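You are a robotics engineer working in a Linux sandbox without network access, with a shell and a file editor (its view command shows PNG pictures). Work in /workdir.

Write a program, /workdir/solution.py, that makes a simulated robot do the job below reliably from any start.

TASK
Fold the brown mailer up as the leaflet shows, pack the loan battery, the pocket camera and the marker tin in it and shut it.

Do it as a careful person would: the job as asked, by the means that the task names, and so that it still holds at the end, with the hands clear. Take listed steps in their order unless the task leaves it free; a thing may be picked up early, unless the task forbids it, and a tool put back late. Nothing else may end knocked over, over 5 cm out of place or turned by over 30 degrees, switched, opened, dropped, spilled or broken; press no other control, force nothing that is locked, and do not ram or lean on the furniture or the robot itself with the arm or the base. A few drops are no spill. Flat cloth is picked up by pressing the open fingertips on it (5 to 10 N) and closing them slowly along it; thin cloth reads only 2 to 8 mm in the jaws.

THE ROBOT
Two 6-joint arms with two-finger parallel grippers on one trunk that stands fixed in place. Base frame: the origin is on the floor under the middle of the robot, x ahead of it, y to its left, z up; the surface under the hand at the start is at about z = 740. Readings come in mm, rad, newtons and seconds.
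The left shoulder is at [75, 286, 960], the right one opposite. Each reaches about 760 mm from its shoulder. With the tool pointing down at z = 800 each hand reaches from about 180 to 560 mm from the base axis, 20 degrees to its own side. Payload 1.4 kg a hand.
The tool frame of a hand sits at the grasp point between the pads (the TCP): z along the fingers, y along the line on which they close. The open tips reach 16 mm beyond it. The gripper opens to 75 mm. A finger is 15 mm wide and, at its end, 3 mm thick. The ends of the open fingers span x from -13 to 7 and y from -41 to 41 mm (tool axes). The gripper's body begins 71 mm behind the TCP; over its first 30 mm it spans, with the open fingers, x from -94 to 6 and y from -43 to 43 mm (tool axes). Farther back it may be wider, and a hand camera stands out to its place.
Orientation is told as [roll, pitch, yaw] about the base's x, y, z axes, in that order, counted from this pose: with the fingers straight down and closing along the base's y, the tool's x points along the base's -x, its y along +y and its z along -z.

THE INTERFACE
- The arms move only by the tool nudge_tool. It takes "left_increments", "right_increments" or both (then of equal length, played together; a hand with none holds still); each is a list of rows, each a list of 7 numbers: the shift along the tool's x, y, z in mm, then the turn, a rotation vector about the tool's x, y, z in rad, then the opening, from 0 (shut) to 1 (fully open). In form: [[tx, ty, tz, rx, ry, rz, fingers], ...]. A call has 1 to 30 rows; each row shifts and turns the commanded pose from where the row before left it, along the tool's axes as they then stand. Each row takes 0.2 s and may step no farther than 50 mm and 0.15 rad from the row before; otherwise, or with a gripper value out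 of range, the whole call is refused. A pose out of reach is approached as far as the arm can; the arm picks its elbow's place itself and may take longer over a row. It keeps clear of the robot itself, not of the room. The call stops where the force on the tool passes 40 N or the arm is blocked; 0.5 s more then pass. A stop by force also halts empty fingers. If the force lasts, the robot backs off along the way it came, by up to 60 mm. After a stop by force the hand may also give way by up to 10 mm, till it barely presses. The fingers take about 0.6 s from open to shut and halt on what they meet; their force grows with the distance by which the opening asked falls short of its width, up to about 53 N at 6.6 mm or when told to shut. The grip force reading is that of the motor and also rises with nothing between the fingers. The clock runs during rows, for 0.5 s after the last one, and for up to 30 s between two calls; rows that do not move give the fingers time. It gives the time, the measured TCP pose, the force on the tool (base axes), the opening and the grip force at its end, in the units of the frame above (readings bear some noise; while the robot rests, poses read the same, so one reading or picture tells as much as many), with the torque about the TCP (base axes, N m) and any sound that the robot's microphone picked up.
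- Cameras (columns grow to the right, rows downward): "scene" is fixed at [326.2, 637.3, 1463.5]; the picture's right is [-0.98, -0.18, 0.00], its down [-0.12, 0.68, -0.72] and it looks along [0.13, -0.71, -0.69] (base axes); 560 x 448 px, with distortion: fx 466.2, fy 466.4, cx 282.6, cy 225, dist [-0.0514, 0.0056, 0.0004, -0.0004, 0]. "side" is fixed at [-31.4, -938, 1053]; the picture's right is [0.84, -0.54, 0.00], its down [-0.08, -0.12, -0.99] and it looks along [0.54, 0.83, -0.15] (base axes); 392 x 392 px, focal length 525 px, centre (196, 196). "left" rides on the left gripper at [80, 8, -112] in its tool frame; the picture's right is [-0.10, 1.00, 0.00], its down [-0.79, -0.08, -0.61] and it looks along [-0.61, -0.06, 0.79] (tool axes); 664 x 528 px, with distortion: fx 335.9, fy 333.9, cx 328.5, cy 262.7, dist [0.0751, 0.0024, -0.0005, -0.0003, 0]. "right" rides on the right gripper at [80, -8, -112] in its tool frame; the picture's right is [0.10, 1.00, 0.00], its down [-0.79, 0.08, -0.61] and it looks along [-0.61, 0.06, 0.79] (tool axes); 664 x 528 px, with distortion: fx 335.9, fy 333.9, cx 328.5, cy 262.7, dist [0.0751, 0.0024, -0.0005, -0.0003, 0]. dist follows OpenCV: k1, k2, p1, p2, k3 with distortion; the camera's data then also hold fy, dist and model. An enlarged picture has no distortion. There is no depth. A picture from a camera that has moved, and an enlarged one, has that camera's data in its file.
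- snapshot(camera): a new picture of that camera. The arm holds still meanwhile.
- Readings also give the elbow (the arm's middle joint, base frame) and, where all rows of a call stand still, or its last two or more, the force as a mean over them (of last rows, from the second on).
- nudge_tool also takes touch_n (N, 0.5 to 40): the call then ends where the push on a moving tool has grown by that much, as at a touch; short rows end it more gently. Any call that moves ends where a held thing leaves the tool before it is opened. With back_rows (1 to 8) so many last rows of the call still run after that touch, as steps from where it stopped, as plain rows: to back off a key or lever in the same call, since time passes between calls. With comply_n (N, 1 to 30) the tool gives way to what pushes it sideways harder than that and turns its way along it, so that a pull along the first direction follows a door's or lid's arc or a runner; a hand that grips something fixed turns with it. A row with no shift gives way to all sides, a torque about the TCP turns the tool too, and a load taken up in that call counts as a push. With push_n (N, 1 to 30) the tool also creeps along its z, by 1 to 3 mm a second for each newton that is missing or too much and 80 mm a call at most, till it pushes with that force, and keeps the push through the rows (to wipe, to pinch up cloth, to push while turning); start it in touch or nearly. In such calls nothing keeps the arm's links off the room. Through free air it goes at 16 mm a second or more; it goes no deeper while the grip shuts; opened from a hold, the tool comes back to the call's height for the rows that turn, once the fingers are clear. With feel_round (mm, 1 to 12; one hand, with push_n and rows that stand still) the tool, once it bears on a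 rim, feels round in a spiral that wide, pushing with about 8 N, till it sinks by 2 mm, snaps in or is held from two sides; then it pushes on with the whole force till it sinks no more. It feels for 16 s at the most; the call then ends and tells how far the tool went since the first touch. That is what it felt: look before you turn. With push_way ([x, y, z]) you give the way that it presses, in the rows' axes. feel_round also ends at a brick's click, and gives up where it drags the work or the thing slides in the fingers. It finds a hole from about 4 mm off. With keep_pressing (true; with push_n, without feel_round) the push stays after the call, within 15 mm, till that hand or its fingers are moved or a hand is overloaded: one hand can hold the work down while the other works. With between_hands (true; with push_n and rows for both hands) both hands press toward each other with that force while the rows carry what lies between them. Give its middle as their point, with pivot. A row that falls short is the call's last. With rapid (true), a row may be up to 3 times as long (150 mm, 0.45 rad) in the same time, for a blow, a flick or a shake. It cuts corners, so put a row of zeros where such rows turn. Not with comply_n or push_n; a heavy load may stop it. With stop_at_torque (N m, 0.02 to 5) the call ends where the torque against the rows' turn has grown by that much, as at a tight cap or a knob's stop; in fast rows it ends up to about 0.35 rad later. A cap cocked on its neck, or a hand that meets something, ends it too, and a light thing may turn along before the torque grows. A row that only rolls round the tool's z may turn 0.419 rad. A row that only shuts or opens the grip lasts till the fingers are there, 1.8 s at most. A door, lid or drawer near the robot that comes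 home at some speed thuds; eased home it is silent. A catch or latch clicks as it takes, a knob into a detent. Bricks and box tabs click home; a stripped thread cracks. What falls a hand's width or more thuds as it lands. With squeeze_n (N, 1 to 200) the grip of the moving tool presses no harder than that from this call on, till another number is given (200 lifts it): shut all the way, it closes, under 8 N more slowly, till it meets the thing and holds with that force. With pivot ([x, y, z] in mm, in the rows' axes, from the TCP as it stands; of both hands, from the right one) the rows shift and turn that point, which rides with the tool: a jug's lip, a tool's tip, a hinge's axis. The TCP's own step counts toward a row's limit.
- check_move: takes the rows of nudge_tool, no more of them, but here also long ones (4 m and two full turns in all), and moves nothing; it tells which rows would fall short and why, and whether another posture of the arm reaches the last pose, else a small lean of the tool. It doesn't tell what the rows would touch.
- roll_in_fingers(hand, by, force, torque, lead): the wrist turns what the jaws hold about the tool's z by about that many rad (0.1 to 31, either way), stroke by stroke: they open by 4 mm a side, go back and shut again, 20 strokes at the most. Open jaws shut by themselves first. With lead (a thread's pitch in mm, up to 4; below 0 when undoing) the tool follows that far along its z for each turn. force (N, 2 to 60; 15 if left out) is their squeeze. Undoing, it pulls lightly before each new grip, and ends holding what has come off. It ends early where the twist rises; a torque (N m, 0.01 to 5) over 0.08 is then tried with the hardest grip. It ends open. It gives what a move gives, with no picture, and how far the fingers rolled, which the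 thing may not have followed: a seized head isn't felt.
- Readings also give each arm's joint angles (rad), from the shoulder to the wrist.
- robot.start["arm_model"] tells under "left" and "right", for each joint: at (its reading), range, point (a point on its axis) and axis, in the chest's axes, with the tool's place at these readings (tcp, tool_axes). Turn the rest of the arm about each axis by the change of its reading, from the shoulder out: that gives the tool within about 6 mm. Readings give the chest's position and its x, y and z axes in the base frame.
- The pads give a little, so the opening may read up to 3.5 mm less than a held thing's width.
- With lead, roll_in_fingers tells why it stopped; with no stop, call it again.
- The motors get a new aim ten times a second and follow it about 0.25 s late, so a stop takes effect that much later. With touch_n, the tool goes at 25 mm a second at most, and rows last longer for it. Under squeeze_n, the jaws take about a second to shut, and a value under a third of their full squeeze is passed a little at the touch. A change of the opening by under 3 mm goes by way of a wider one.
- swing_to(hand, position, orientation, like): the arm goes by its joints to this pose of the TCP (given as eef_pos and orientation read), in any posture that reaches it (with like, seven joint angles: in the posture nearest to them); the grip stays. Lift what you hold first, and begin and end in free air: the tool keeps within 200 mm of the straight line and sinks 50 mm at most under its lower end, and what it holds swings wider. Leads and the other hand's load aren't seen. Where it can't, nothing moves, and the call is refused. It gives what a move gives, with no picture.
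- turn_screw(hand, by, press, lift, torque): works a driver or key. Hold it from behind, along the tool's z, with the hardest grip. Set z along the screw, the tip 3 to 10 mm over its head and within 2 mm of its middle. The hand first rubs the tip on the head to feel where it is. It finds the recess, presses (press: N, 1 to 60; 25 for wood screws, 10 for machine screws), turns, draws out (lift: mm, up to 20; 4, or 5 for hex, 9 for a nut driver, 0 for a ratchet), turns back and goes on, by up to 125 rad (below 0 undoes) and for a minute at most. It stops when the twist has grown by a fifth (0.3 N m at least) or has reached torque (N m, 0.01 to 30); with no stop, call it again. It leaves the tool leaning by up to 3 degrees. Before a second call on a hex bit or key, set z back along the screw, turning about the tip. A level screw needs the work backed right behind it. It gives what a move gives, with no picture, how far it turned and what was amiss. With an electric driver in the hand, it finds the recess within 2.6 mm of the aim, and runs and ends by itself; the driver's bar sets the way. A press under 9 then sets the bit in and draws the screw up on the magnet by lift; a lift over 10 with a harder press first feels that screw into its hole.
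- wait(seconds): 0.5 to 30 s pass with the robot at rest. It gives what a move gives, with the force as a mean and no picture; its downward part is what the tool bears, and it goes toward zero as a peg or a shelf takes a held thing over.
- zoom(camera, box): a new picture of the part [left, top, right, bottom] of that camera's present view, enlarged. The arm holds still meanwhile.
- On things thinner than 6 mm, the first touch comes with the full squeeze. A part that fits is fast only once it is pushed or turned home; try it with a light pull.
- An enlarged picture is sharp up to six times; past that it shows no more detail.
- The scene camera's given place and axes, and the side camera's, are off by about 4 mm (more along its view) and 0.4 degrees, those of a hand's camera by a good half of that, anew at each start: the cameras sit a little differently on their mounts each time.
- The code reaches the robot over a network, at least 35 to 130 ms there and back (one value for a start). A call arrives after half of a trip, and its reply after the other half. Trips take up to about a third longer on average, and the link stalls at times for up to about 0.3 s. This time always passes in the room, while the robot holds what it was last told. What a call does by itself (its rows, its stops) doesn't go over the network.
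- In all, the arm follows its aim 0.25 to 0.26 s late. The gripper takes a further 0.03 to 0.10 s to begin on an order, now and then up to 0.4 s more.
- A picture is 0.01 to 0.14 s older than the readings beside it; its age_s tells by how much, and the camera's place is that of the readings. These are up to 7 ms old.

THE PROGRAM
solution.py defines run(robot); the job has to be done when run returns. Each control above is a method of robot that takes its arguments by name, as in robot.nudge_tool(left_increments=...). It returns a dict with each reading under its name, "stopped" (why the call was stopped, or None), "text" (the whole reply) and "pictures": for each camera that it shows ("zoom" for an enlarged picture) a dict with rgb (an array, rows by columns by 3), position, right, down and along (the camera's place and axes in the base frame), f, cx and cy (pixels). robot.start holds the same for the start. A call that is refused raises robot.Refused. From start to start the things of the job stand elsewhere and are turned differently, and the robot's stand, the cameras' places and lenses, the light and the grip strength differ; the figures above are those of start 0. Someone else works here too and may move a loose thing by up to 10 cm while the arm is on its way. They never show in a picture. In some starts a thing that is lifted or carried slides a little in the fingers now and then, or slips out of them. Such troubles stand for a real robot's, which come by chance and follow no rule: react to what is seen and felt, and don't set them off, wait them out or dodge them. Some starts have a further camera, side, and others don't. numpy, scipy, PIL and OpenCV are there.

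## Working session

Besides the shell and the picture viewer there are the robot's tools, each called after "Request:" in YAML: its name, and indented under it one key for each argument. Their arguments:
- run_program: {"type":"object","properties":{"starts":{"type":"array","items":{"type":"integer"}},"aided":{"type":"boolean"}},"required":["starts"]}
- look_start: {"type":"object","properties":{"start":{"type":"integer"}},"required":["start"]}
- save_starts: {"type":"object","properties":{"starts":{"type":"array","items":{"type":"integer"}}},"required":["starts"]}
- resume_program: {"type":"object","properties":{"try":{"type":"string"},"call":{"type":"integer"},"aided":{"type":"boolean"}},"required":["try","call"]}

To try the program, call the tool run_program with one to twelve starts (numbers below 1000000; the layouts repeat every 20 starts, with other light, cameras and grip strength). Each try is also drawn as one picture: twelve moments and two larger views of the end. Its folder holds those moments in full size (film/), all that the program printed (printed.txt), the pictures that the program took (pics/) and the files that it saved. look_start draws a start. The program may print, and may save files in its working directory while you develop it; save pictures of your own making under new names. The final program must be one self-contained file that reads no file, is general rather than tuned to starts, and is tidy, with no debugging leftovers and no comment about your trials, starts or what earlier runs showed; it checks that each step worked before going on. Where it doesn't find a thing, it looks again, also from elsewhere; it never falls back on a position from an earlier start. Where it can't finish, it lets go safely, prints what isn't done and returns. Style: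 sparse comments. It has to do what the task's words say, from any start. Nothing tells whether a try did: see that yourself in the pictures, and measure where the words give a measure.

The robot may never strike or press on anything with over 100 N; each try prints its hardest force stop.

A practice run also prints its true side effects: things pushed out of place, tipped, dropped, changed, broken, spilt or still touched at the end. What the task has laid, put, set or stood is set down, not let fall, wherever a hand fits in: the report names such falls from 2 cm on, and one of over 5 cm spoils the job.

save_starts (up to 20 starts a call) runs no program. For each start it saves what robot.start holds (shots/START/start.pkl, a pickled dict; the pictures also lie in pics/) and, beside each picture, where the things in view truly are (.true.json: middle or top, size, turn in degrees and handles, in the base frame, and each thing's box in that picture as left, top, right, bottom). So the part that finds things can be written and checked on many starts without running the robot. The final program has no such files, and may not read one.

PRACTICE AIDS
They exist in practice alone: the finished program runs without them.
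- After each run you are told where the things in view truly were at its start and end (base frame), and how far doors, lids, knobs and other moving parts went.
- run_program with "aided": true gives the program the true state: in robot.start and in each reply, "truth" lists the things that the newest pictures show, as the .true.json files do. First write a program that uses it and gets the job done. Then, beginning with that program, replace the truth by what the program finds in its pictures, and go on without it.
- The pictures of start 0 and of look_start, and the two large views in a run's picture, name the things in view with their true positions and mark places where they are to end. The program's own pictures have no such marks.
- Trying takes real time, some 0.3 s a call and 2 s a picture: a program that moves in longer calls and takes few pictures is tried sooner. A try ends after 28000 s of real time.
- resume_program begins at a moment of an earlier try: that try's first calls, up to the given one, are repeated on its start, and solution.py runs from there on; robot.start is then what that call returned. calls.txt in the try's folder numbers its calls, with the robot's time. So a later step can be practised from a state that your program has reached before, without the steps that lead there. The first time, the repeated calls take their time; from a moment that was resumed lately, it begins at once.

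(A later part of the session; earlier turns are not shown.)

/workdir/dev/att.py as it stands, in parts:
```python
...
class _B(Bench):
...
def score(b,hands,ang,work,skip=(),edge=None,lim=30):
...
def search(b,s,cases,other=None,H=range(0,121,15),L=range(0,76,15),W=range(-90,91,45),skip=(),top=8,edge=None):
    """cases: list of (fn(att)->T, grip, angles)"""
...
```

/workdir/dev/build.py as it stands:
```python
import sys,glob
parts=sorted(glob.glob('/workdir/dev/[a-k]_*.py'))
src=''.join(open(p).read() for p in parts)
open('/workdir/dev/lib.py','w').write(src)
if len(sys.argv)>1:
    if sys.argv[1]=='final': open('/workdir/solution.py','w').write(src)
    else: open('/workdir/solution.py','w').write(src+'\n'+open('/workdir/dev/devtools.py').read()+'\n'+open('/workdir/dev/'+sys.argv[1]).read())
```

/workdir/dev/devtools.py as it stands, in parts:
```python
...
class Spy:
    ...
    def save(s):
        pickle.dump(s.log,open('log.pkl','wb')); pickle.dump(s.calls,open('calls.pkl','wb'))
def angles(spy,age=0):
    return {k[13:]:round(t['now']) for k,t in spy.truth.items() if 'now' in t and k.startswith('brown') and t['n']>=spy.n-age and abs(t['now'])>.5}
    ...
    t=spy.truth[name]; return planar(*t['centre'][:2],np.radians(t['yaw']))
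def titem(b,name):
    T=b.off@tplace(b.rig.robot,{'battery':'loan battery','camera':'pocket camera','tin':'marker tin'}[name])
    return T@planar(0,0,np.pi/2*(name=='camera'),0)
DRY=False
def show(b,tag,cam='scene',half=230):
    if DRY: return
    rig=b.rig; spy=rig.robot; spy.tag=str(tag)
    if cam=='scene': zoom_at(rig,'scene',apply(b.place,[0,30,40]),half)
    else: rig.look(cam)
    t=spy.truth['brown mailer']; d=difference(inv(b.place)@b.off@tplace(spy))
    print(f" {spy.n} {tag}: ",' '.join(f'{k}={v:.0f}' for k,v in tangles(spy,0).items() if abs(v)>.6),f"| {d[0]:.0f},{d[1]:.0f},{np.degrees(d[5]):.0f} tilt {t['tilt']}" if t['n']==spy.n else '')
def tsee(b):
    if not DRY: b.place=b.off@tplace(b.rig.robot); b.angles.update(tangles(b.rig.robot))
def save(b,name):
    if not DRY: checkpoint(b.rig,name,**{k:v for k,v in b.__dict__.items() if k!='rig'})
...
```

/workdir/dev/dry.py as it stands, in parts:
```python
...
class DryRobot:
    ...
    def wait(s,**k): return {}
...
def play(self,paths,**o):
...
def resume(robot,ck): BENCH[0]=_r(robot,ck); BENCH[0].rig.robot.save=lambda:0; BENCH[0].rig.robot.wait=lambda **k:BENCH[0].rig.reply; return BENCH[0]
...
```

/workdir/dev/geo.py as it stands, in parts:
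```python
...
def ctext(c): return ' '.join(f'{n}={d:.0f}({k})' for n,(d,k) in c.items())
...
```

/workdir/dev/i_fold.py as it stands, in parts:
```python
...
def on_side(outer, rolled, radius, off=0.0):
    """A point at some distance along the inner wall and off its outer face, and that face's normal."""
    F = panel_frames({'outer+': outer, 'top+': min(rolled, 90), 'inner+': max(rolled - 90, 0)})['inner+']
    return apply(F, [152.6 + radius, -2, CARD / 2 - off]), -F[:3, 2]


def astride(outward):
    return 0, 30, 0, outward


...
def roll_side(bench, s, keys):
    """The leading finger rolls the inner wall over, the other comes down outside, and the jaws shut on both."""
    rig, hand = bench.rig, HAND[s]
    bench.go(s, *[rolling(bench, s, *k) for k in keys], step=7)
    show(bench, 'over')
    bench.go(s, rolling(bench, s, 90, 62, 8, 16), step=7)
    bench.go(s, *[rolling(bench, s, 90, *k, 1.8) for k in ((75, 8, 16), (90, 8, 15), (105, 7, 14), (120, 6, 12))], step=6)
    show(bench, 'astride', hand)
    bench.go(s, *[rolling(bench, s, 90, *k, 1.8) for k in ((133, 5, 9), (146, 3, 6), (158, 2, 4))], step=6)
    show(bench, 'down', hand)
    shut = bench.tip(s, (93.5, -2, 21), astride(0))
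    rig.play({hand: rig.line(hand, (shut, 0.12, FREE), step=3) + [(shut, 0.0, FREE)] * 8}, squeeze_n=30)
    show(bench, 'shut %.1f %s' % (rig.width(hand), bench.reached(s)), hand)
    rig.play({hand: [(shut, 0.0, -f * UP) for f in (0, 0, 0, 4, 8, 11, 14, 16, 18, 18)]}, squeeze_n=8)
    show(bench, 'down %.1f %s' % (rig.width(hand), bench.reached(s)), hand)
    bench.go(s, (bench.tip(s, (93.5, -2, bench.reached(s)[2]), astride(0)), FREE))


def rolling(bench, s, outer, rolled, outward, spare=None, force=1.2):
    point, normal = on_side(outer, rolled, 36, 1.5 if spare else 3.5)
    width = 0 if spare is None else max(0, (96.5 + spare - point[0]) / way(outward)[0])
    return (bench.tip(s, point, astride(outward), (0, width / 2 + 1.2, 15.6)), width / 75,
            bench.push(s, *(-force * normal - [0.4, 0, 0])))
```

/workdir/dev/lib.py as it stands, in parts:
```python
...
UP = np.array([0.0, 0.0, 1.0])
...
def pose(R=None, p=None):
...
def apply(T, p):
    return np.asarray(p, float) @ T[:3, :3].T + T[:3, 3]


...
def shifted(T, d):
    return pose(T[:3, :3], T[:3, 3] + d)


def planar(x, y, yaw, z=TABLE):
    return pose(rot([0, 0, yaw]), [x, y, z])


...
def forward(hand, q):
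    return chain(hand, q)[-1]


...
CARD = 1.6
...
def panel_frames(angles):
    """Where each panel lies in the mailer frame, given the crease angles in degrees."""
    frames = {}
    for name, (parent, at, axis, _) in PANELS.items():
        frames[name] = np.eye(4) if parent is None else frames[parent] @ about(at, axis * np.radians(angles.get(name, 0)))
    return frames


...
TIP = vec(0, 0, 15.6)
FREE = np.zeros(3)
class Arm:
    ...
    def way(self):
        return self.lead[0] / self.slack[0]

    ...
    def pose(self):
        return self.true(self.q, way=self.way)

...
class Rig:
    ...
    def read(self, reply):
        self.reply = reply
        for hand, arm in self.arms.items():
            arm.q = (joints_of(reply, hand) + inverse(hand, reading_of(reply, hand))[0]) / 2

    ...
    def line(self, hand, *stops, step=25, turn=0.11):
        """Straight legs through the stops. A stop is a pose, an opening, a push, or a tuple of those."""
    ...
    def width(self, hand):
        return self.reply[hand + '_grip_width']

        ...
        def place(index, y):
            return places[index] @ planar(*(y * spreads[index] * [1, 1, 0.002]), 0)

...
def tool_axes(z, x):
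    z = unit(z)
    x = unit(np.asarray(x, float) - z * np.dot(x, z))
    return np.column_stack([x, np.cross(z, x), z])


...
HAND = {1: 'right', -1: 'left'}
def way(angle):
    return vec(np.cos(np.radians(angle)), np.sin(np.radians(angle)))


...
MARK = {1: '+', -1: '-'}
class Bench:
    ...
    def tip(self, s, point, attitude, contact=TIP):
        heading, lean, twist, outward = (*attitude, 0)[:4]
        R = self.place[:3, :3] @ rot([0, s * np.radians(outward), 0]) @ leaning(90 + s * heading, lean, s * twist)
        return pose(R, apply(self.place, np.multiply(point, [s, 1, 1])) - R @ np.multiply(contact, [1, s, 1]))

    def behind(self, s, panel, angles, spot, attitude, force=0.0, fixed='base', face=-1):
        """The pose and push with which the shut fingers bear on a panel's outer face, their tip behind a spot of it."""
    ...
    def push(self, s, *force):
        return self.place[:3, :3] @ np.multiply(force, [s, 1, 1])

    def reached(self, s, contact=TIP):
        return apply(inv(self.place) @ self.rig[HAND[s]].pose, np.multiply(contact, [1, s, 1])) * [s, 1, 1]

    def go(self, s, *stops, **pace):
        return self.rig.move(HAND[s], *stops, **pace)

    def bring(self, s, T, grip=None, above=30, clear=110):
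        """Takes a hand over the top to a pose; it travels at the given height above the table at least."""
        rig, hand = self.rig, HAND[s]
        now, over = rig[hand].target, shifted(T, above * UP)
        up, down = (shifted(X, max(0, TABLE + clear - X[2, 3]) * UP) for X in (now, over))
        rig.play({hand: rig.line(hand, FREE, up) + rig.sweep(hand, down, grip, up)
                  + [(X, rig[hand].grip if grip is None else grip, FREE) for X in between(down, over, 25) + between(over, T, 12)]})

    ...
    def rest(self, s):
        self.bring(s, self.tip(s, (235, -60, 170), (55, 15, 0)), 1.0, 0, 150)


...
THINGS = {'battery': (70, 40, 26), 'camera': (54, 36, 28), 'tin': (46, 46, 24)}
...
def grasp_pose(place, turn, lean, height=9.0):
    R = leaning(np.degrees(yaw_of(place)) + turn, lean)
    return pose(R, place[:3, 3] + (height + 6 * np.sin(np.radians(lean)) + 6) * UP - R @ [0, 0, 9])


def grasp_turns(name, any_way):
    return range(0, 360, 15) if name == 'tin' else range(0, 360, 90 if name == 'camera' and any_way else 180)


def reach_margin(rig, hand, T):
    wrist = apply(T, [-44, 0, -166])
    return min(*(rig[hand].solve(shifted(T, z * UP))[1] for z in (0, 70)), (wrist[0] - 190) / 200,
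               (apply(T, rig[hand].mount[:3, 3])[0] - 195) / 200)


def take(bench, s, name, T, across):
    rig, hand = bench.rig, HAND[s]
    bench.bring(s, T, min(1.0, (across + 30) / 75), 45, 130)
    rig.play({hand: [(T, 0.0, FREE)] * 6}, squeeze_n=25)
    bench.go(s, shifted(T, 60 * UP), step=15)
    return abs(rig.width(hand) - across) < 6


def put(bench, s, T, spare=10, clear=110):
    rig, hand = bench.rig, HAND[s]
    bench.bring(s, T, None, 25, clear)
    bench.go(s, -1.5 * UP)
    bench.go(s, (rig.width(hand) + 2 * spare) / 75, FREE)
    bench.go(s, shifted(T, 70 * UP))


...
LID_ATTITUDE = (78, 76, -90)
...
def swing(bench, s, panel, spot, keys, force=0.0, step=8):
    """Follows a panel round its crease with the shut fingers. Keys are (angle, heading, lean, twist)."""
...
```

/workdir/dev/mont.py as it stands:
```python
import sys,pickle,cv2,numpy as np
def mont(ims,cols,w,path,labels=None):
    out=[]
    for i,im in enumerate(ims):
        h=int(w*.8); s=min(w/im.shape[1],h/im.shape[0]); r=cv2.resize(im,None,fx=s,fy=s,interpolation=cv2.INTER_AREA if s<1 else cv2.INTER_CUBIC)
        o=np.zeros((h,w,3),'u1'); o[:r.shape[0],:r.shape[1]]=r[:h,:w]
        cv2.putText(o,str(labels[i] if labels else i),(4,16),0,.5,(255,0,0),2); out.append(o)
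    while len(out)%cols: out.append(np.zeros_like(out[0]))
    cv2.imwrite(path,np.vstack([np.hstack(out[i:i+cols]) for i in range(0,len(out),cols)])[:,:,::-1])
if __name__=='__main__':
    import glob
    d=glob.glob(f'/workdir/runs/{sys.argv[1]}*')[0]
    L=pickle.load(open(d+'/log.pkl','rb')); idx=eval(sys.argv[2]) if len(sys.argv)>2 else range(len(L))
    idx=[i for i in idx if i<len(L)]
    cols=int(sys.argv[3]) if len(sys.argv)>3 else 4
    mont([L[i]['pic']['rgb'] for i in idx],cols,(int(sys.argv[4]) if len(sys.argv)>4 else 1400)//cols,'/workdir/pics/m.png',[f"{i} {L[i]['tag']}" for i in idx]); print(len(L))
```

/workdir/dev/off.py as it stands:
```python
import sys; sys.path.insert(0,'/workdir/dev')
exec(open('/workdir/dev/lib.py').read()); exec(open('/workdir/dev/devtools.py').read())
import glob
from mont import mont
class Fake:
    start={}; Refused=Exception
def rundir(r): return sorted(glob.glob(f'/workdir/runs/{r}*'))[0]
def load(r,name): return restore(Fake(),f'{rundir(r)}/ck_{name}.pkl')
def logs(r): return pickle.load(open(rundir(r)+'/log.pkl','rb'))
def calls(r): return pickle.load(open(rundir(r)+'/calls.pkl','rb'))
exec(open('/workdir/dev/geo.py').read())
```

```bash
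cd /workdir/dev; python3 mont.py 046 "range(10)" 4 1600
```

```text
10
```

View /workdir/pics/m.png

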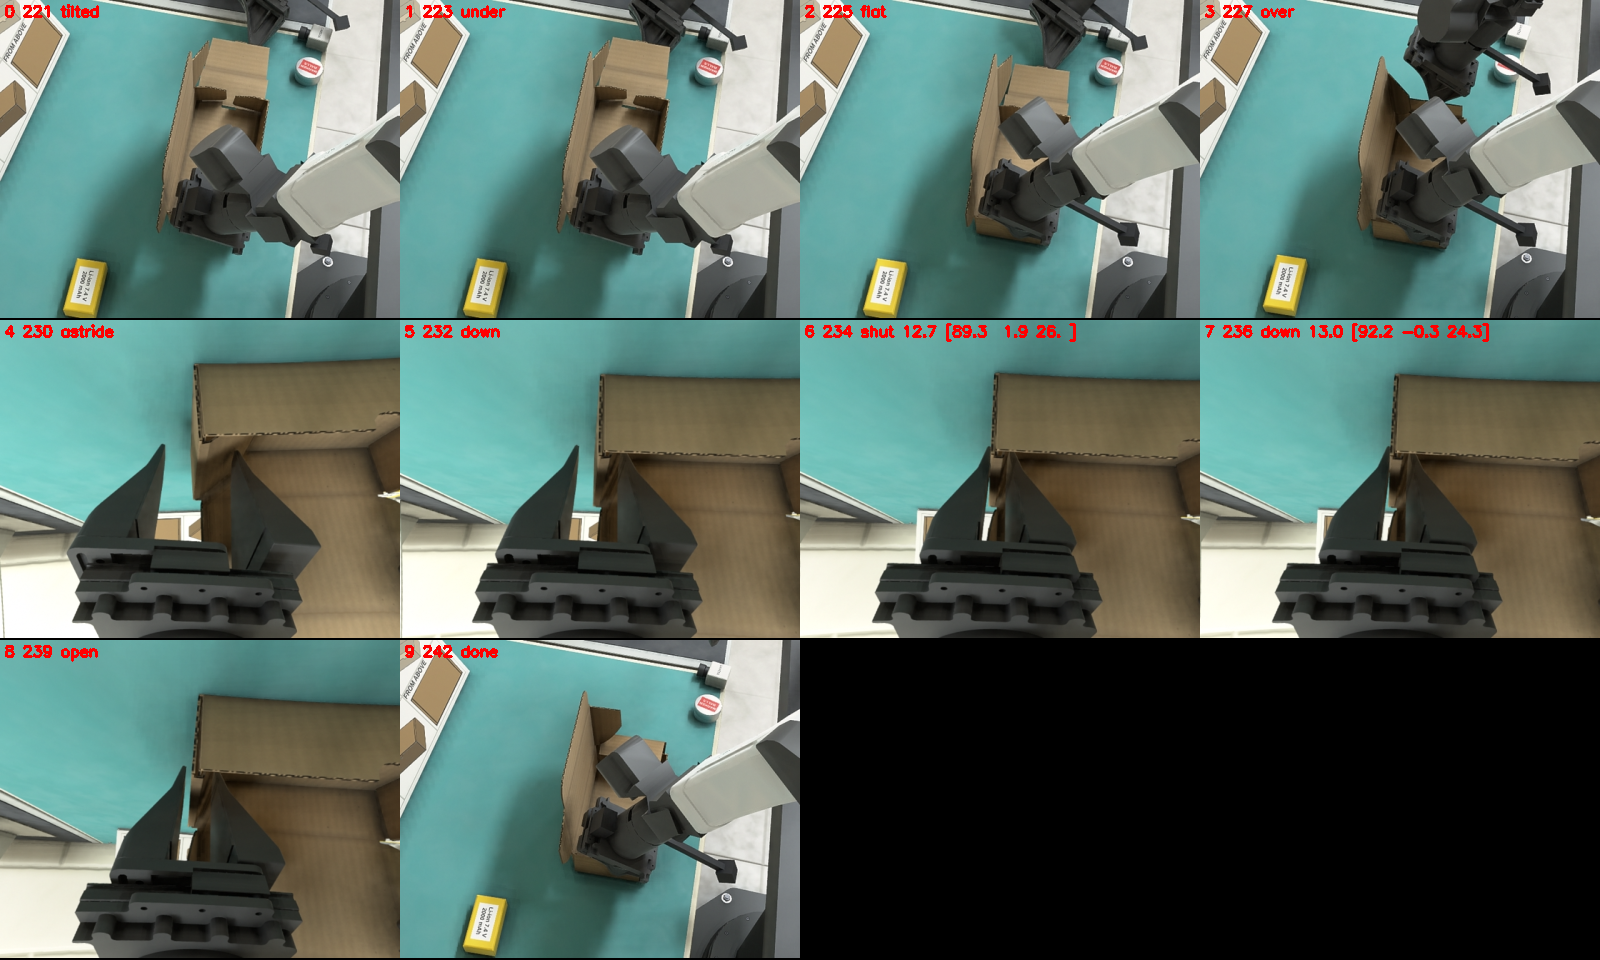

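```bash
cd /workdir/dev; python3 - <<'E'
s=open('i_fold.py').read()
s=s.replace("152.6 + radius, -2, CARD","152.6 + radius, -8, CARD").replace("return 0, 30, 0, outward","return 0, 35, 0, outward")
a=s.index("    shut = bench.tip(s, (93.5, -2, 21)"); e=s.index("def rolling")
s=s[:a]+'''    shut = bench.tip(s, (93.5, -5, 19), astride(0))
    rig.play({hand: rig.line(hand, (shut, 0.12, FREE), step=3) + [(shut, 0.0, FREE)] * 8}, squeeze_n=50)
    show(bench, 'shut %.1f %s' % (rig.width(hand), bench.reached(s)), hand)
    for pull in (0, 6, 10):
        if rig.width(hand) > 8:
            rig.play({hand: [(shut, 0.0, pull * UP)] * 8})
            show(bench, 'shut %.1f %s' % (rig.width(hand), bench.reached(s)), hand)
    rig.play({hand: [(shut, 0.0, -f * UP) for f in (0, 0, 0, 4, 8, 11, 14, 16, 18, 18)]}, squeeze_n=8)
    show(bench, 'down %.1f %s' % (rig.width(hand), bench.reached(s)), hand)
    bench.go(s, (bench.tip(s, (93.5, -5, bench.reached(s)[2]), astride(0)), FREE))


'''+s[e:]
open('i_fold.py','w').write(s)
E
cat > x8.py <<'E'
def run(robot):
    b=resume(robot,'046:under'); rig=b.rig; spy=rig.robot
    try:
        b.go(-1,-16*UP)
        roll_side(b,1,((25,0,62),(37,0,56),(50,0,50),(65,2,43),(80,5,36),(90,15,30),(90,30,25),(90,45,18),(90,60,10)))
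        b.go(1,.25); show(b,'open','right'); b.go(1,shifted(rig['right'].target,60*UP)); b.rest(1); show(b,'done'); save(b,'right')
    finally: spy.save()
E
python3 build.py x8.py; python3 dry.py x8.py 12
```

```text
0  2 l:top-=-0(finger@0)
11 calls 24.200000000000003 s
```

Request:
resume_program:
  try: "046_start7"
  call: 225
  aided: true

```text
start 7: the program ran to its end; ended at 488 s after 18 calls; force stops 0; side effects: kit box left side is still touched; kit box left inner is still touched; picture: runs/047_start7/film.png
truly, at the start (base frame, mm): brown mailer middle [395.0, -2.0, 741.0], turned -111.0 degrees; loan battery middle [515.0, 233.0, 753.0], turned 94.0 degrees; brown mailer inside top [398.0, -3.0, 742.0], turned -111.0 degrees; pocket camera middle [550.0, -244.0, 754.0], turned 24.0 degrees; marker tin middle [474.0, -214.0, 752.0], turned -76.0 degrees; marker block middle [359.0, -495.0, 752.0], turned 82.0 degrees; brown mailer front wall middle [323.0, 26.0, 741.0], turned to 0.0 degrees (shut 90.0, open 0.0); brown mailer left front ear middle [366.0, 133.0, 741.0], turned to -0.0 degrees (shut 90.0, open 0.0); marker block middle [359.0, -595.0, 752.0], turned 6.0 degrees; brown mailer right front ear middle [283.0, -82.0, 741.0], turned to -0.0 degrees (shut 90.0, open 0.0); marker block middle [414.0, -395.0, 752.0], turned 96.0 degrees; brown mailer left outer wall middle [439.0, 112.0, 741.0], turned to -0.0 degrees (shut 90.0, open 0.0); brown mailer left wall top middle [449.0, 138.0, 741.0], turned to -0.0 degrees (shut 90.0, open 0.0); brown mailer left inner wall middle [459.0, 164.0, 741.0], turned to 0.0 degrees (shut 90.0, open 0.0); marker block middle [359.0, -695.0, 752.0], turned -6.0 degrees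; brown mailer right outer wall middle [350.0, -115.0, 741.0], turned to -0.0 degrees (shut 90.0, open 0.0)
truly, at the end (base frame, mm): brown mailer middle [372.0, 25.0, 741.0], turned -87.0 degrees; loan battery middle [515.0, 233.0, 753.0], turned 94.0 degrees; brown mailer inside top [376.0, 25.0, 742.0], turned -87.0 degrees; pocket camera middle [270.0, -287.0, 754.0], turned 81.0 degrees; marker tin middle [271.0, -206.0, 752.0], turned -16.0 degrees; brown mailer left inner wall middle [367.0, 116.0, 768.0], turned to 90.3 degrees (shut 90.0, open 0.0); brown mailer left outer wall middle [367.0, 121.0, 767.0], turned to 89.9 degrees (shut 90.0, open 0.0); brown mailer left front ear middle [336.0, 117.0, 767.0], turned to 89.5 degrees (shut 90.0, open 0.0); brown mailer left wall top middle [367.0, 119.0, 793.0], turned to 90.2 degrees (shut 90.0, open 0.0); brown mailer left back ear middle [399.0, 120.0, 768.0], turned to 89.5 degrees (shut 90.0, open 0.0); brown mailer front wall middle [318.0, 23.0, 767.0], turned to 85.0 degrees (shut 90.0, open 0.0); brown mailer left lid wing middle [430.0, 135.0, 844.0], turned to 1.1 degrees (shut 90.0, open 0.0); brown mailer back wall middle [425.0, 28.0, 767.0], turned to 83.8 degrees (shut 90.0, open 0.0); brown mailer lid middle [435.0, 28.0, 842.0], turned to -1.5 degrees (shut 90.0, open 0.0); brown mailer right inner wall middle [376.0, -66.0, 768.0], turned to 90.8 degrees (shut 90.0, open 0.0); brown mailer right front ear middle [345.0, -70.0, 767.0], turned to 89.4 degrees (shut 90.0, open 0.0)
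truly, parts that move: brown mailer front wall turns from 90 (shut) to 0 (open) degrees: 0 at the start, 0 to 85 on the way, 85 at the end; brown mailer left front ear turns from 90 (shut) to 0 (open) degrees: -0 at the start, -0 to 89.5 on the way, 89.5 at the end; brown mailer right front ear turns from 90 (shut) to 0 (open) degrees: -0 at the start, -0 to 91.4 on the way, 89.4 at the end; brown mailer left outer wall turns from 90 (shut) to 0 (open) degrees: -0 at the start, -0 to 90 on the way, 89.9 at the end; brown mailer left wall top turns from 90 (shut) to 0 (open) degrees: -0 at the start, -0 to 90.2 on the way, 90.2 at the end; brown mailer left inner wall turns from 90 (shut) to 0 (open) degrees: 0 at the start, 0 to 91.3 on the way, 90.3 at the end; brown mailer right outer wall turns from 90 (shut) to 0 (open) degrees: -0 at the start, -0 to 90.6 on the way, 89.4 at the end; brown mailer left back ear turns from 90 (shut) to 0 (open) degrees: 89.4 at the start, 89.4 to 89.5 on the way, 89.5 at the end
 228 over:  front ear+=91 back ear+=91 outer+=91 top+=46 inner+=13 wing+=154 front ear-=90 back ear-=90 outer-=90 top-=90 inner-=90 | -1,1,1 tilt 0
 231 astride:  front ear+=89 back ear+=89 outer+=88 top+=86 inner+=42 wing+=80 front ear-=90 back ear-=90 outer-=90 top-=90 inner-=90 | -1,1,1 tilt 0
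 233 down:  front=85 front ear+=89 back ear+=90 outer+=89 top+=92 inner+=72 front ear-=90 back ear-=90 outer-=90 top-=90 inner-=90 | -1,1,1 tilt 0
 235 shut 5.6 [95.  -8.9 17.8]:  front=85 front ear+=90 back ear+=90 outer+=90 top+=71 inner+=110 front ear-=90 back ear-=90 outer-=90 top-=90 inner-=90 | 0,1,1 tilt 0
   TEXT 236 ['heard: click']
   SOUND 236 [('heard', 'click')]
 237 down 6.3 [ 99.  -12.8   7.9]:  front=85 front ear+=90 back ear+=90 outer+=90 top+=90 inner+=91 front ear-=90 back ear-=90 outer-=90 top-=90 inner-=90 | 0,1,1 tilt 0
 240 open:  front=85 front ear+=89 back ear+=89 outer+=89 top+=88 inner+=91 front ear-=90 back ear-=90 outer-=90 top-=90 inner-=90 | 0,1,1 tilt 0
 243 done:  front=85 back=84 lid=-2 front ear+=89 inner+=91 front ear-=90 back ear-=90 outer-=90 top-=90 inner-=90 wing-=1 | 0,1,1 tilt 0
CK right 243 t 488.3
```

```bash
cd /workdir/dev; cat > s2.py <<'E'
exec(open('att.py').read())
b=_B()
A={'back':85,'front':85}
for m in '+-':
    A.update({'outer'+m:90,'top'+m:90,'inner'+m:90,'front ear'+m:90,'back ear'+m:90})
def tuck_pinch(s,ang,phi):
    c,n=way(phi); F=b.place@panel_frames(ang)['tuck']
    R=F[:3,:3]@tool_axes([-s*c,-n,0],[0,-1,0] if phi<80 else [s,0,0])
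    return pose(R,apply(F,[s*62,220,.8])-R@TIP)
oth=(b.tip(1,(93.5,-10,32),(0,40,0,0)),.08)
for phi in (0,15,30,45,60):
  for lid in (0,-15):
    out=[]
    for th in (0,45,90,105,120,135):
        a={**A,'lid':lid,'tuck':th}; T=tuck_pinch(-1,a,phi)
        c=score(b,{'left':(T,.02),'right':oth},a,'left',('tuck',),None,12)
        out.append(f'{th}: '+ctext(c))
    print(phi,lid,' | '.join(out))
E
python3 s2.py
cat > s3.py <<'E'
exec(open('s2.py').read().split('for phi in')[0])
A['tuck']=65
for w in (-15,40,90,130):
    a={**A,'wing-':w}; print('wing',w)
    search(b,-1,[(lambda att:b.behind(-1,'wing-',a,(114,137),att)[0],0,a)],oth,H=range(30,111,15),L=(50,62,74),W=(-90,-45,0,45),skip=('wing-',),top=4)
A.update({'wing+':80,'wing-':80})
cases=[]
for l,t in ((0,62),(25,115),(55,112),(72,108)):
    a={**A,'lid':l,'tuck':t}; cases.append((lambda att,a=a:b.behind(-1,'tuck',a,(25,227),att)[0],0,a))
    print(l,t); search(b,-1,cases[-1:],None,H=range(15,91,15),L=(20,35,50,65),W=(-90,-45,0,45,90),skip=('tuck',),top=4)
E
timeout 550 python3 s3.py
```

```text
0 0 0: l:reach=11() l:lid=11(tip) | 45: l:lid=11(tip) | 90: l:reach=-8() l:lid=11(tip) l:wing-=11(finger) | 105: l:reach=-13() l:lid=8(tip) l:wing-=4(finger) | 120: l:reach=-15() l:lid=5(tip) l:wing-=-1(finger) | 135: l:reach=-21() l:lid=2(tip) l:wing-=-1(finger)
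0 -15 0: l:reach=9() l:lid=11(tip) | 45: l:reach=11() l:lid=11(tip) | 90: l:reach=5() l:lid=11(tip) l:wing-=11(finger) | 105: l:reach=-1() l:lid=8(tip) l:wing-=4(finger) | 120: l:reach=-6() l:lid=5(tip) l:wing-=-1(finger) | 135: l:reach=-8() l:lid=2(tip) l:wing-=-1(finger)
15 0 0: l:lid=11(tip) | 45: l:lid=11(tip) | 90: l:reach=-15() l:lid=11(tip) | 105: l:reach=-42() l:lid=10(tip) | 120: l:reach=-61() l:lid=8(tip) l:wing-=11(tip) | 135: l:reach=-74() l:lid=5(tip) l:outer-=12(finger) l:top-=12(finger) l:wing-=2(finger)
15 -15 0: l:lid=11(tip) | 45: l:lid=11(tip) | 90: l:lid=11(tip) | 105: l:reach=-8() l:lid=10(tip) | 120: l:reach=-34() l:lid=8(tip) l:wing-=11(tip) | 135: l:reach=-53() l:lid=5(tip) l:wing-=2(finger)
30 0 0: l:lid=12(tip) | 45: l:lid=12(tip) | 90: l:reach=-23() l:lid=12(tip) | 105: l:reach=-58() l:lid=11(tip) | 120: l:reach=-80() l:front=8(body) l:lid=9(tip) l:front ear-=3(body) l:outer-=1(body) l:top-=0(body) l:inner-=0(body) | 135: l:reach=-93() l:table=-9(j4) l:front=9(body) l:lid=6(tip) l:front ear-=-0(body) l:outer-=-1(body) l:top-=-1(body) l:inner-=0(body) l:wing-=11(tip)
30 -15 0: l:lid=12(tip) | 45: l:lid=12(tip) | 90: l:lid=12(tip) | 105: l:reach=-16() l:lid=11(tip) | 120: l:reach=-50() l:lid=9(tip) | 135: l:reach=-72() l:lid=6(tip) l:front ear-=3(body) l:outer-=1(body) l:top-=1(body) l:inner-=0(body) l:wing-=11(tip)
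45 0 0:  | 45:  | 90: l:reach=-24() | 105: l:reach=-66() l:shelf=0(j4) l:lid=11(tip) | 120: l:reach=-90() l:front=3(body) l:lid=9(tip) l:front ear-=6(body) l:outer-=5(body) l:top-=4(body) l:inner-=5(body) | 135: l:reach=-101() l:table=-32(j4) l:front=-1(body) l:lid=7(tip) l:front ear-=-1(body) l:back ear-=7(body) l:outer-=-1(body) l:top-=1(body) l:inner-=-0(body2)
45 -15 0: l:reach=1() | 45:  | 90:  | 105: l:reach=-18() l:lid=11(tip) | 120: l:reach=-57() l:lid=9(tip) | 135: l:reach=-81() l:front=9(body2) l:lid=7(tip) l:front ear-=4(body2) l:outer-=1(body2) l:top-=-0(body) l:inner-=2(body)
60 0 0:  | 45:  | 90: l:reach=-16() | 105: l:reach=-64() l:shelf=0(j4) | 120: l:reach=-91() l:table=8(j4) l:shelf=6(j4) l:front=0(body) l:lid=10(tip) l:outer-=10(body) l:top-=9(body) l:inner-=9(body) | 135: l:reach=-104() l:table=-50(j4) l:front=-0(body2) l:lid=7(tip) l:front ear-=-1(body2) l:back ear-=6(body) l:outer-=-1(body) l:top-=2(motor) l:inner-=-0(body)
60 -15 0: l:reach=-27() | 45:  | 90:  | 105: l:reach=-12() | 120: l:reach=-57() l:shelf=8(j4) l:lid=10(tip) | 135: l:reach=-83() l:table=3(j4) l:front=-1(motor) l:lid=7(tip) l:front ear-=2(motor) l:outer-=-1(motor) l:top-=1(motor) l:inner-=4(body)
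wing -15
(45, 50, -90) 30  tips [[-102, 108, 82]]
(45, 62, -90) 30  tips [[-102, 108, 82]]
(45, 74, -90) 30  tips [[-101, 110, 82]]
(60, 50, -90) 30  tips [[-106, 93, 83]]
wing 40
(45, 62, 45) 30  tips [[-132, 71, 85]]
(60, 50, 45) 30  tips [[-128, 65, 86]]
(60, 62, 45) 30  tips [[-123, 59, 86]]
(30, 62, 0) 30 l:lid=30(tip) tips [[-122, 58, 87]]
wing 90
(30, 62, 45) 27 l:lid=27(tip) l:tuck=30(finger) tips [[-100, 32, 89]]
(45, 62, 45) 26 l:lid=26(tip) tips [[-96, 32, 89]]
(30, 62, -90) 25 l:lid=25(tip) tips [[-94, 32, 89]]
(60, 50, 45) 24 l:tuck=24(finger) l:lid=24(tip) tips [[-95, 32, 89]]
wing 130
(30, 62, 45) 20 l:lid=20(tip) l:tuck=23(finger) tips [[-73, 36, 88]]
(60, 74, 0) 19 l:lid=19(tip) l:table=19(cam) l:tuck=25(finger) tips [[-72, 37, 88]]
(75, 74, 0) 19 l:lid=19(tip) l:table=19(cam) l:tuck=23(finger) tips [[-73, 36, 88]]
(45, 74, 0) 19 l:lid=19(tip) l:table=19(cam) l:reach=22() tips [[-72, 37, 88]]
0 62
(15, 65, 90) 25 l:lid=25(tip) tips [[-25, 50, 175]]
(15, 50, -45) 25 l:lid=25(tip) tips [[-25, 47, 171]]
(30, 65, -45) 25 l:lid=25(tip) tips [[-25, 50, 175]]
(15, 35, 0) 25 l:lid=25(tip) tips [[-25, 47, 170]]
25 115
(45, 65, 45) 21 l:lid=21(tip) tips [[-25, 1, 132]]
(45, 50, 45) 21 l:lid=21(tip) tips [[-25, 1, 131]]
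(30, 65, 45) 21 l:lid=21(tip) tips [[-25, 1, 131]]
(60, 65, 45) 20 l:lid=20(tip) tips [[-25, 0, 132]]
55 112
(15, 65, 90) 19 l:lid=19(tip) l:shelf=25(motor) tips [[-25, -31, 93]]
(30, 65, 90) 19 l:lid=19(tip) l:shelf=27(motor) tips [[-25, -32, 94]]
(45, 65, 90) 18 l:lid=18(tip) l:reach=27() tips [[-25, -33, 94]]
(45, 65, 45) 18 l:lid=18(tip) tips [[-25, -33, 94]]
72 108
(15, 50, 90) 14 l:front=14(tip) l:lid=15(tip) tips [[-25, -42, 67]]
(30, 50, 90) 14 l:front=14(tip) l:lid=14(tip) tips [[-25, -43, 67]]
(45, 65, 45) 13 l:front=13(tip) l:lid=16(tip) l:reach=29() tips [[-25, -43, 67]]
(30, 65, 45) 13 l:front=13(tip) l:lid=14(tip) tips [[-25, -41, 67]]
```

```bash
cd /workdir/dev; cat > j_shut.py <<'E'


# ---------------------------------------------------------------- packing and shutting

def clamp(bench, s):
    """Holds the box by a finished side wall."""
    T = bench.tip(s, (93.3, -8, 32), (0, 40, 0))
    bench.bring(s, T, 0.35, 40)
    bench.rig.play({HAND[s]: [(T, 0.0, FREE)] * 5 + [(T, 0.0, -f * UP) for f in (4, 8)]}, squeeze_n=25)


def unclamp(bench, s):
    T = bench.rig[HAND[s]].target
    bench.go(s, FREE, 0.3, shifted(T, bench.push(s, 0, -12, 55)))


def fold_tuck(bench, s):
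    """Pinches the tuck flap by its corner and turns it forward."""
    rig, hand = bench.rig, HAND[s]

    def at(angle):
        F = bench.place @ panel_frames({**bench.angles, 'lid': -0.12 * angle, 'tuck': angle})['tuck']
        R = F[:3, :3] @ tool_axes([-s * 0.94, -0.34, 0], [0, -1, 0])
        return pose(R, apply(F, [s * 62, 220, CARD / 2]) - R @ TIP)
    bench.bring(s, at(0) @ pose(p=[0, 0, -45]), 0.7, 0)
    bench.go(s, at(0), step=15)
    rig.play({hand: [(at(0), 0.0, FREE)] * 6}, squeeze_n=40)
    show(bench, 'tuck pinched %.1f' % rig.width(hand))
    bench.go(s, *[at(a) for a in range(10, 101, 10)])
    show(bench, 'tuck over')
    rig.robot.wait(seconds=8)
    bench.go(s, *[at(a) for a in range(90, 49, -10)])
    bench.go(s, 0.2, at(50) @ pose(p=[0, 0, -60]))
    bench.angles['tuck'] = 55
    show(bench, 'tuck done')


WING_KEYS = (-20, 85, 58, -90), (40, 68, 58, -90), (90, 42, 60, -90), (135, 30, 62, -90)


def fold_wing(bench, s):
    spot = (114, 137)
    first = bench.behind(s, 'wing' + MARK[s], {**bench.angles, 'wing' + MARK[s]: WING_KEYS[0][0]}, spot, WING_KEYS[0][1:])[0]
    bench.bring(s, shifted(first, bench.push(s, 45, 0, 8)), 0.0, 10)
    bench.go(s, first, step=12)
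    swing(bench, s, 'wing', spot, WING_KEYS, 0.9)
    show(bench, 'wing over')
    bench.rig.robot.wait(seconds=4)
    swing(bench, s, 'wing', spot, (WING_KEYS[3], WING_KEYS[2], (65, *WING_KEYS[2][1:])))
    bench.angles['wing' + MARK[s]] = 78
    bench.go(s, shifted(bench.rig[HAND[s]].target, bench.push(s, 45, -15, 20)))
    show(bench, 'wing done')


def shut_lid(bench, s):
    """One hand steers the tuck flap in behind the front wall while the other lowers the lid."""
    rig = bench.rig

    def on_tuck(lid, tuck, lean, force):
        return bench.behind(s, 'tuck', {**bench.angles, 'lid': lid, 'tuck': tuck}, (25, 229), (45, lean, 45), force)

    def on_lid(lid, force, v=150):
        return bench.behind(-s, 'lid', {**bench.angles, 'lid': lid}, (50, v), LID_ATTITUDE, force)
    bench.bring(s, on_tuck(0, 40, 20, 0)[0], 0.0, 25, 225)
    bench.go(s, *[on_tuck(*k) for k in ((0, 55, 20, 1), (2, 70, 27, 2.5), (5, 85, 35, 3), (10, 100, 42, 3.2), (15, 112, 47, 3.4), (20, 122, 50, 3.4))], step=5)
    show(bench, 'tuck in')
    bench.bring(-s, shifted(on_lid(5, 0)[0], bench.push(-s, 100, 0, 0)), 0.0, 0)
    bench.go(-s, on_lid(5, 0), on_lid(20, 0.5), step=14)
    for lids in (range(25, 56, 5), range(59, 82, 4)):
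        rows = [(on_tuck(a, np.interp(a, (20, 60, 80), (122, 116, 108)), np.interp(a, (20, 50), (50, 58)), 2.6), on_lid(a, 2.2)) for a in lids]
        rig.play({HAND[s]: rig.line(HAND[s], *[r[0] for r in rows], step=20), HAND[-s]: rig.line(HAND[-s], *[r[1] for r in rows], step=20)})
        show(bench, 'lid %d' % lids[-1])
    bench.go(s, FREE, shifted(rig[HAND[s]].target, bench.push(s, 20, -35, 25)))
    show(bench, 'tuck free')
    bench.go(-s, *[on_lid(a, f) for a, f in ((88, 4), (94, 7), (97, 10))], step=3)
    show(bench, 'pressed')
    rig.robot.wait(seconds=15)
    bench.go(-s, FREE, shifted(rig[HAND[-s]].target, 40 * UP))
    show(bench, 'free')
E
cat > x8.py <<'E'
def pack(b,s,name,u):
    rig=b.rig; P=titem(b,name); best=max(((min(reach_margin(rig,HAND[s],grasp_pose(P,t,l)),.1)+l/1000,t,l) for t in grasp_turns(name,False) for l in (25,32,40)))
    print(name,best); T=grasp_pose(P,*best[1:])
    print(take(b,s,name,T,THINGS[name][1]),rig.width(HAND[s]))
    put(b,s,shifted(grasp_pose(b.place@planar(u,6,np.pi/2,0),0,42),(2+(42-best[2])*.5)*UP),2.5,120); show(b,name)
    b.rest(s)
def run(robot):
    b=resume(robot,'047:right'); rig=b.rig; spy=rig.robot
    try:
        tsee(b); b.angles.update({'wing+':82,'top+':90,'outer+':90,'inner+':90})
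        unclamp(b,-1); b.rest(-1); show(b,'free')
        pack(b,-1,'battery',-51); pack(b,1,'camera',50); pack(b,1,'tin',0); show(b,'packed'); tsee(b); save(b,'packed')
        clamp(b,1); fold_tuck(b,-1); fold_wing(b,-1); unclamp(b,1); b.rest(1); b.rest(-1); show(b,'flaps'); tsee(b); save(b,'flaps')
        shut_lid(b,-1); b.rest(1); spy.wait(seconds=20); show(b,'end')
    finally: spy.save()
E
python3 build.py x8.py; python3 dry.py x8.py 6
```

```text
0 unclamp 8 l:top-=-0(finger@0)Traceback (most recent call last):
  File "/workdir/dev/dry.py", line 27, in <module>
    exec(open(sys.argv[1]).read()); run(DryRobot()); print(len(LOG),'calls',BENCH[0].rig.rows*.2,'s')
                                    ~~~^^^^^^^^^^^^
  File "<string>", line 12, in run
  File "<string>", line 2, in pack
  File "<string>", line 83, in titem
  File "<string>", line 81, in tplace
KeyError: 'loan battery'
```

```bash
cd /workdir/dev; python3 - <<'E'
s=open('devtools.py').read()
s=s.replace("def titem(b,name):\n","def titem(b,name):\n    if DRY: return {'battery':planar(515,233,1.64),'camera':planar(270,-287,2.98),'tin':planar(271,-206,0)}[name]\n")
open('devtools.py','w').write(s)
s=open('x8.py').read()
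s=s.replace("unclamp(b,-1); b.rest(-1); show(b,'free')","unclamp(b,-1); b.rest(-1); show(b,'free',half=400)")
open('x8.py','w').write(s)
s=open('devtools.py').read()
s=s.replace("    if cam=='scene': zoom_at","    if cam=='scene' and half<400: zoom_at")
open('devtools.py','w').write(s)
E
python3 build.py x8.py; python3 dry.py x8.py 6
```

```text
0 unclamp 8 l:top-=-0(finger@0)
battery (0.14, 180, 40)
False 6.0
5 bring<put<pack 26 l:tuck=-1(finger@14) l:wing-=-1(finger@10) l:lid=-0(finger@12)
camera (np.float64(-0.20680990605127889), 180, 25)
10 bring<take<pack 19 r:shelf=0(cam@14)
11 take<pack 6 r:shelf=0(stick@0)
12 take<pack 4 r:shelf=0(stick@0)
False 74.6
15 put<pack 5 r:wing+=-1(finger@4) r:front ear+=4(finger@2) r:outer+=1(finger@2) r:top+=-1(finger@2) r:inner+=-1(finger@2)
16 put<pack 3 r:wing+=-1(finger@0)
tin (0.14, 105, 40)
False 74.6
27 clamp 7 r:wing+=3(finger@0)
31 fold_tuck 20 l:wing-=-0(finger@19) l:reach=-17(@19)
32 fold_tuck 10 l:reach=-6(@0) l:wing-=-0(finger@0)
39 unclamp 6 r:wing+=3(finger@0)
43 shut_lid 17 l:tuck=2(finger@10)
45 shut_lid 9 r:lid=1(finger@6) r:wing+=-0(finger@8)
46 shut_lid 7 r:wing+=-1(finger@4) r:lid=-1(finger@4)
47 shut_lid 6 r:lid=-0(finger@0) r:wing+=-1(finger@0)
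49 shut_lid 8 r:wing+=-1(finger@0) r:back ear+=1(finger@7) r:outer+=-1(finger@7) r:top+=-1(finger@6) r:inner+=-0(finger@7)
50 shut_lid 5 r:back ear+=1(finger@0) r:outer+=-1(finger@0) r:top+=-0(finger@0) r:inner+=-0(finger@0) r:wing+=-1(finger@4)
51 bring<rest 21 r:wing+=-1(finger@0)
52 calls 138.6 s
```

```bash
cd /workdir/dev; python3 - <<'E'
s=open('j_shut.py').read()
s=s.replace("(50, v), LID_ATTITUDE, force)","(50, v), (np.interp(lid, (20, 70), (66, 80)), np.interp(lid, (10, 70), (70, 52)), -90), force)")
open('j_shut.py','w').write(s)
s=open('x8.py').read()
s=s.replace("2.5,120)","2.5,235)").replace(" pack(b,1,'camera',50);","").replace("'tin',0)","'tin',20)")
open('x8.py','w').write(s)
E
python3 build.py x8.py; python3 dry.py x8.py 6 | tail -12
```

```text
19 clamp 7 r:wing+=3(finger@0)
23 fold_tuck 20 l:wing-=-0(finger@19) l:reach=-17(@19)
24 fold_tuck 10 l:reach=-6(@0) l:wing-=-0(finger@0)
31 unclamp 6 r:wing+=3(finger@0)
35 shut_lid 17 l:tuck=2(finger@10)
37 shut_lid 10 r:lid=-1(finger@8) r:wing+=-1(finger@9)
38 shut_lid 7 r:wing+=-1(finger@6) r:lid=-1(finger@4)
39 shut_lid 6 r:lid=-1(finger@4) r:wing+=-1(finger@0)
41 shut_lid 6 r:lid=-0(finger@0) r:wing+=-1(finger@4)
42 shut_lid 5 r:lid=0(finger@0) r:wing+=-1(finger@0)
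43 bring<rest 15 r:lid=1(finger@0) r:wing+=-1(finger@0) r:tuck=-1(finger@2)
44 calls 121.80000000000001 s
```

Request:
resume_program:
  try: "047_start7"
  call: 243
  aided: true

```text
start 7: the program ran to its end; ended at 669 s after 67 calls; force stops 0; side effects: none; picture: runs/048_start7/film.png
truly, at the start (base frame, mm): brown mailer middle [395.0, -2.0, 741.0], turned -111.0 degrees; loan battery middle [515.0, 233.0, 753.0], turned 94.0 degrees; brown mailer inside top [398.0, -3.0, 742.0], turned -111.0 degrees; pocket camera middle [550.0, -244.0, 754.0], turned 24.0 degrees; marker tin middle [474.0, -214.0, 752.0], turned -76.0 degrees; marker block middle [359.0, -495.0, 752.0], turned 82.0 degrees; brown mailer front wall middle [323.0, 26.0, 741.0], turned to 0.0 degrees (shut 90.0, open 0.0); brown mailer left front ear middle [366.0, 133.0, 741.0], turned to -0.0 degrees (shut 90.0, open 0.0); marker block middle [359.0, -595.0, 752.0], turned 6.0 degrees; brown mailer right front ear middle [283.0, -82.0, 741.0], turned to -0.0 degrees (shut 90.0, open 0.0); marker block middle [414.0, -395.0, 752.0], turned 96.0 degrees; brown mailer left outer wall middle [439.0, 112.0, 741.0], turned to -0.0 degrees (shut 90.0, open 0.0); brown mailer left wall top middle [449.0, 138.0, 741.0], turned to -0.0 degrees (shut 90.0, open 0.0); brown mailer left inner wall middle [459.0, 164.0, 741.0], turned to 0.0 degrees (shut 90.0, open 0.0); marker block middle [359.0, -695.0, 752.0], turned -6.0 degrees; brown mailer right outer wall middle [350.0, -115.0, 741.0], turned to -0.0 degrees (shut 90.0, open 0.0)
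truly, at the end (base frame, mm): brown mailer middle [333.0, 28.0, 741.0], turned -111.0 degrees; loan battery middle [518.0, 233.0, 753.0], turned 96.0 degrees; brown mailer inside top [337.0, 26.0, 742.0], turned -111.0 degrees; pocket camera middle [270.0, -287.0, 754.0], turned 81.0 degrees; marker tin middle [329.0, 9.0, 754.0], turned -139.0 degrees; brown mailer front wall middle [283.0, 47.0, 767.0], turned to 85.0 degrees (shut 90.0, open 0.0); brown mailer tuck flap middle [369.0, 14.0, 908.0], turned to 47.5 degrees (shut 90.0, open 0.0); brown mailer lid middle [383.0, 8.0, 843.0], turned to 1.4 degrees (shut 90.0, open 0.0); brown mailer left wall top middle [367.0, 115.0, 793.0], turned to 89.0 degrees (shut 90.0, open 0.0); brown mailer left front ear middle [338.0, 126.0, 767.0], turned to 89.4 degrees (shut 90.0, open 0.0); brown mailer left lid wing middle [411.0, 108.0, 845.0], turned to 35.9 degrees (shut 90.0, open 0.0); brown mailer left inner wall middle [366.0, 112.0, 768.0], turned to 90.2 degrees (shut 90.0, open 0.0); brown mailer left outer wall middle [368.0, 117.0, 767.0], turned to 89.4 degrees (shut 90.0, open 0.0); brown mailer back wall middle [381.0, 9.0, 767.0], turned to 87.5 degrees (shut 90.0, open 0.0); brown mailer right lid wing middle [333.0, -70.0, 845.0], turned to 79.6 degrees (shut 90.0, open 0.0); brown mailer right wall top middle [299.0, -60.0, 793.0], turned to 87.8 degrees (shut 90.0, open 0.0)
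truly, parts that move: brown mailer front wall turns from 90 (shut) to 0 (open) degrees: 0 at the start, 0 to 85 on the way, 85 at the end; brown mailer left front ear turns from 90 (shut) to 0 (open) degrees: -0 at the start, -0 to 89.5 on the way, 89.4 at the end; brown mailer right front ear turns from 90 (shut) to 0 (open) degrees: -0 at the start, -0 to 91.4 on the way, 89.4 at the end; brown mailer left outer wall turns from 90 (shut) to 0 (open) degrees: -0 at the start, -0 to 90 on the way, 89.4 at the end; brown mailer left wall top turns from 90 (shut) to 0 (open) degrees: -0 at the start, -0 to 90.2 on the way, 89 at the end; brown mailer left inner wall turns from 90 (shut) to 0 (open) degrees: 0 at the start, 0 to 90.8 on the way, 90.2 at the end; brown mailer right outer wall turns from 90 (shut) to 0 (open) degrees: -0 at the start, -0 to 90.6 on the way, 89.4 at the end; brown mailer right inner wall turns from 90 (shut) to 0 (open) degrees: 4.7 at the start, 4.7 to 109.5 on the way, 91.4 at the end
 246 free:  front ear+=89 back ear+=89 outer+=89 top+=88 inner+=91 wing+=80 front ear-=89 outer-=89 top-=89 inner-=90 wing-=1 | 3,3,0 tilt 0
battery (0.14, 180, 40)
False 0.2
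 255 battery:  front=85 back=84 lid=-1 wing+=80 front ear-=89 back ear-=89 outer-=89 top-=89 inner-=90 wing-=1 | 3,3,0 tilt 0
tin (0.14, 120, 40)
True 44.4
 265 tin:  front=85 back=84 lid=-1 front ear+=89 back ear+=89 outer+=89 top+=88 inner+=91 wing+=80 top-=89 | 3,3,0 tilt 0
 267 packed:  front ear+=89 back ear+=89 outer+=89 top+=88 inner+=91 wing+=80 front ear-=89 outer-=89 top-=89 inner-=90 wing-=1 | 3,3,0 tilt 0
CK packed 267 t 544.1
 273 tuck pinched 1.1:  front=85 back=84 lid=-1 tuck=3 front ear+=90 back ear+=90 outer+=90 top+=88 inner+=92 wing+=80 wing-=1 | 3,-0,0 tilt 0
 275 tuck over:  front=85 lid=-17 tuck=96 front ear+=90 back ear+=90 outer+=90 top+=89 inner+=92 wing+=80 top-=89 wing-=1 | 4,2,-1 tilt 1
 279 tuck done:  front=85 back=84 lid=-5 tuck=44 front ear+=90 back ear+=90 outer+=90 top+=88 inner+=92 wing+=80 wing-=1 | 4,2,-1 tilt 0
 283 wing over:  front=85 lid=6 tuck=45 front ear+=90 back ear+=90 outer+=90 top+=89 inner+=91 wing+=80 top-=89 wing-=68 | 6,5,-3 tilt 1
 287 wing done:  front=85 back=88 lid=2 front ear+=90 back ear+=90 outer+=90 top+=89 inner+=92 wing+=80 top-=89 wing-=36 | 6,3,-2 tilt 0
 291 flaps:  front ear+=89 back ear+=89 outer+=89 top+=88 inner+=91 wing+=80 front ear-=89 outer-=89 top-=89 inner-=90 wing-=36 | 6,3,-2 tilt 0
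CK flaps 291 t 605.9
 294 tuck in:  front=85 back=88 lid=2 tuck=45 top+=88 wing+=80 front ear-=89 outer-=89 top-=89 inner-=90 wing-=36 | 0,0,0 tilt 0
 298 lid 55:  back=88 lid=2 tuck=45 front ear+=89 back ear+=89 outer+=89 top+=88 inner+=91 wing+=80 top-=89 wing-=36 | -14,-35,-16 tilt 0
 300 lid 79:  front=85 back=88 lid=2 tuck=45 back ear+=89 outer+=89 top+=88 inner+=91 wing+=80 top-=89 wing-=36 | -16,-39,-18 tilt 0
 302 tuck free:  front=85 back=88 lid=2 tuck=45 front ear+=89 back ear+=89 outer+=89 top+=88 inner+=91 wing+=80 top-=89 | -16,-39,-18 tilt 0
 304 pressed:  front=85 back=88 lid=2 tuck=45 front ear+=89 back ear+=89 outer+=89 top+=88 inner+=91 wing+=80 top-=89 | -16,-40,-18 tilt 0
 307 free:  front=85 back=88 lid=2 tuck=45 back ear+=89 outer+=89 top+=88 inner+=91 wing+=80 front ear-=89 top-=89 | -16,-40,-18 tilt 0
 310 end:  front=85 back=88 lid=1 tuck=48 top+=88 wing+=80 front ear-=89 outer-=89 top-=89 inner-=90 wing-=36 | -13,-45,-22 tilt 0
```

```bash
cd /workdir/dev; python3 mont.py 048 "range(13)" 4 1600
```

```text
17
```

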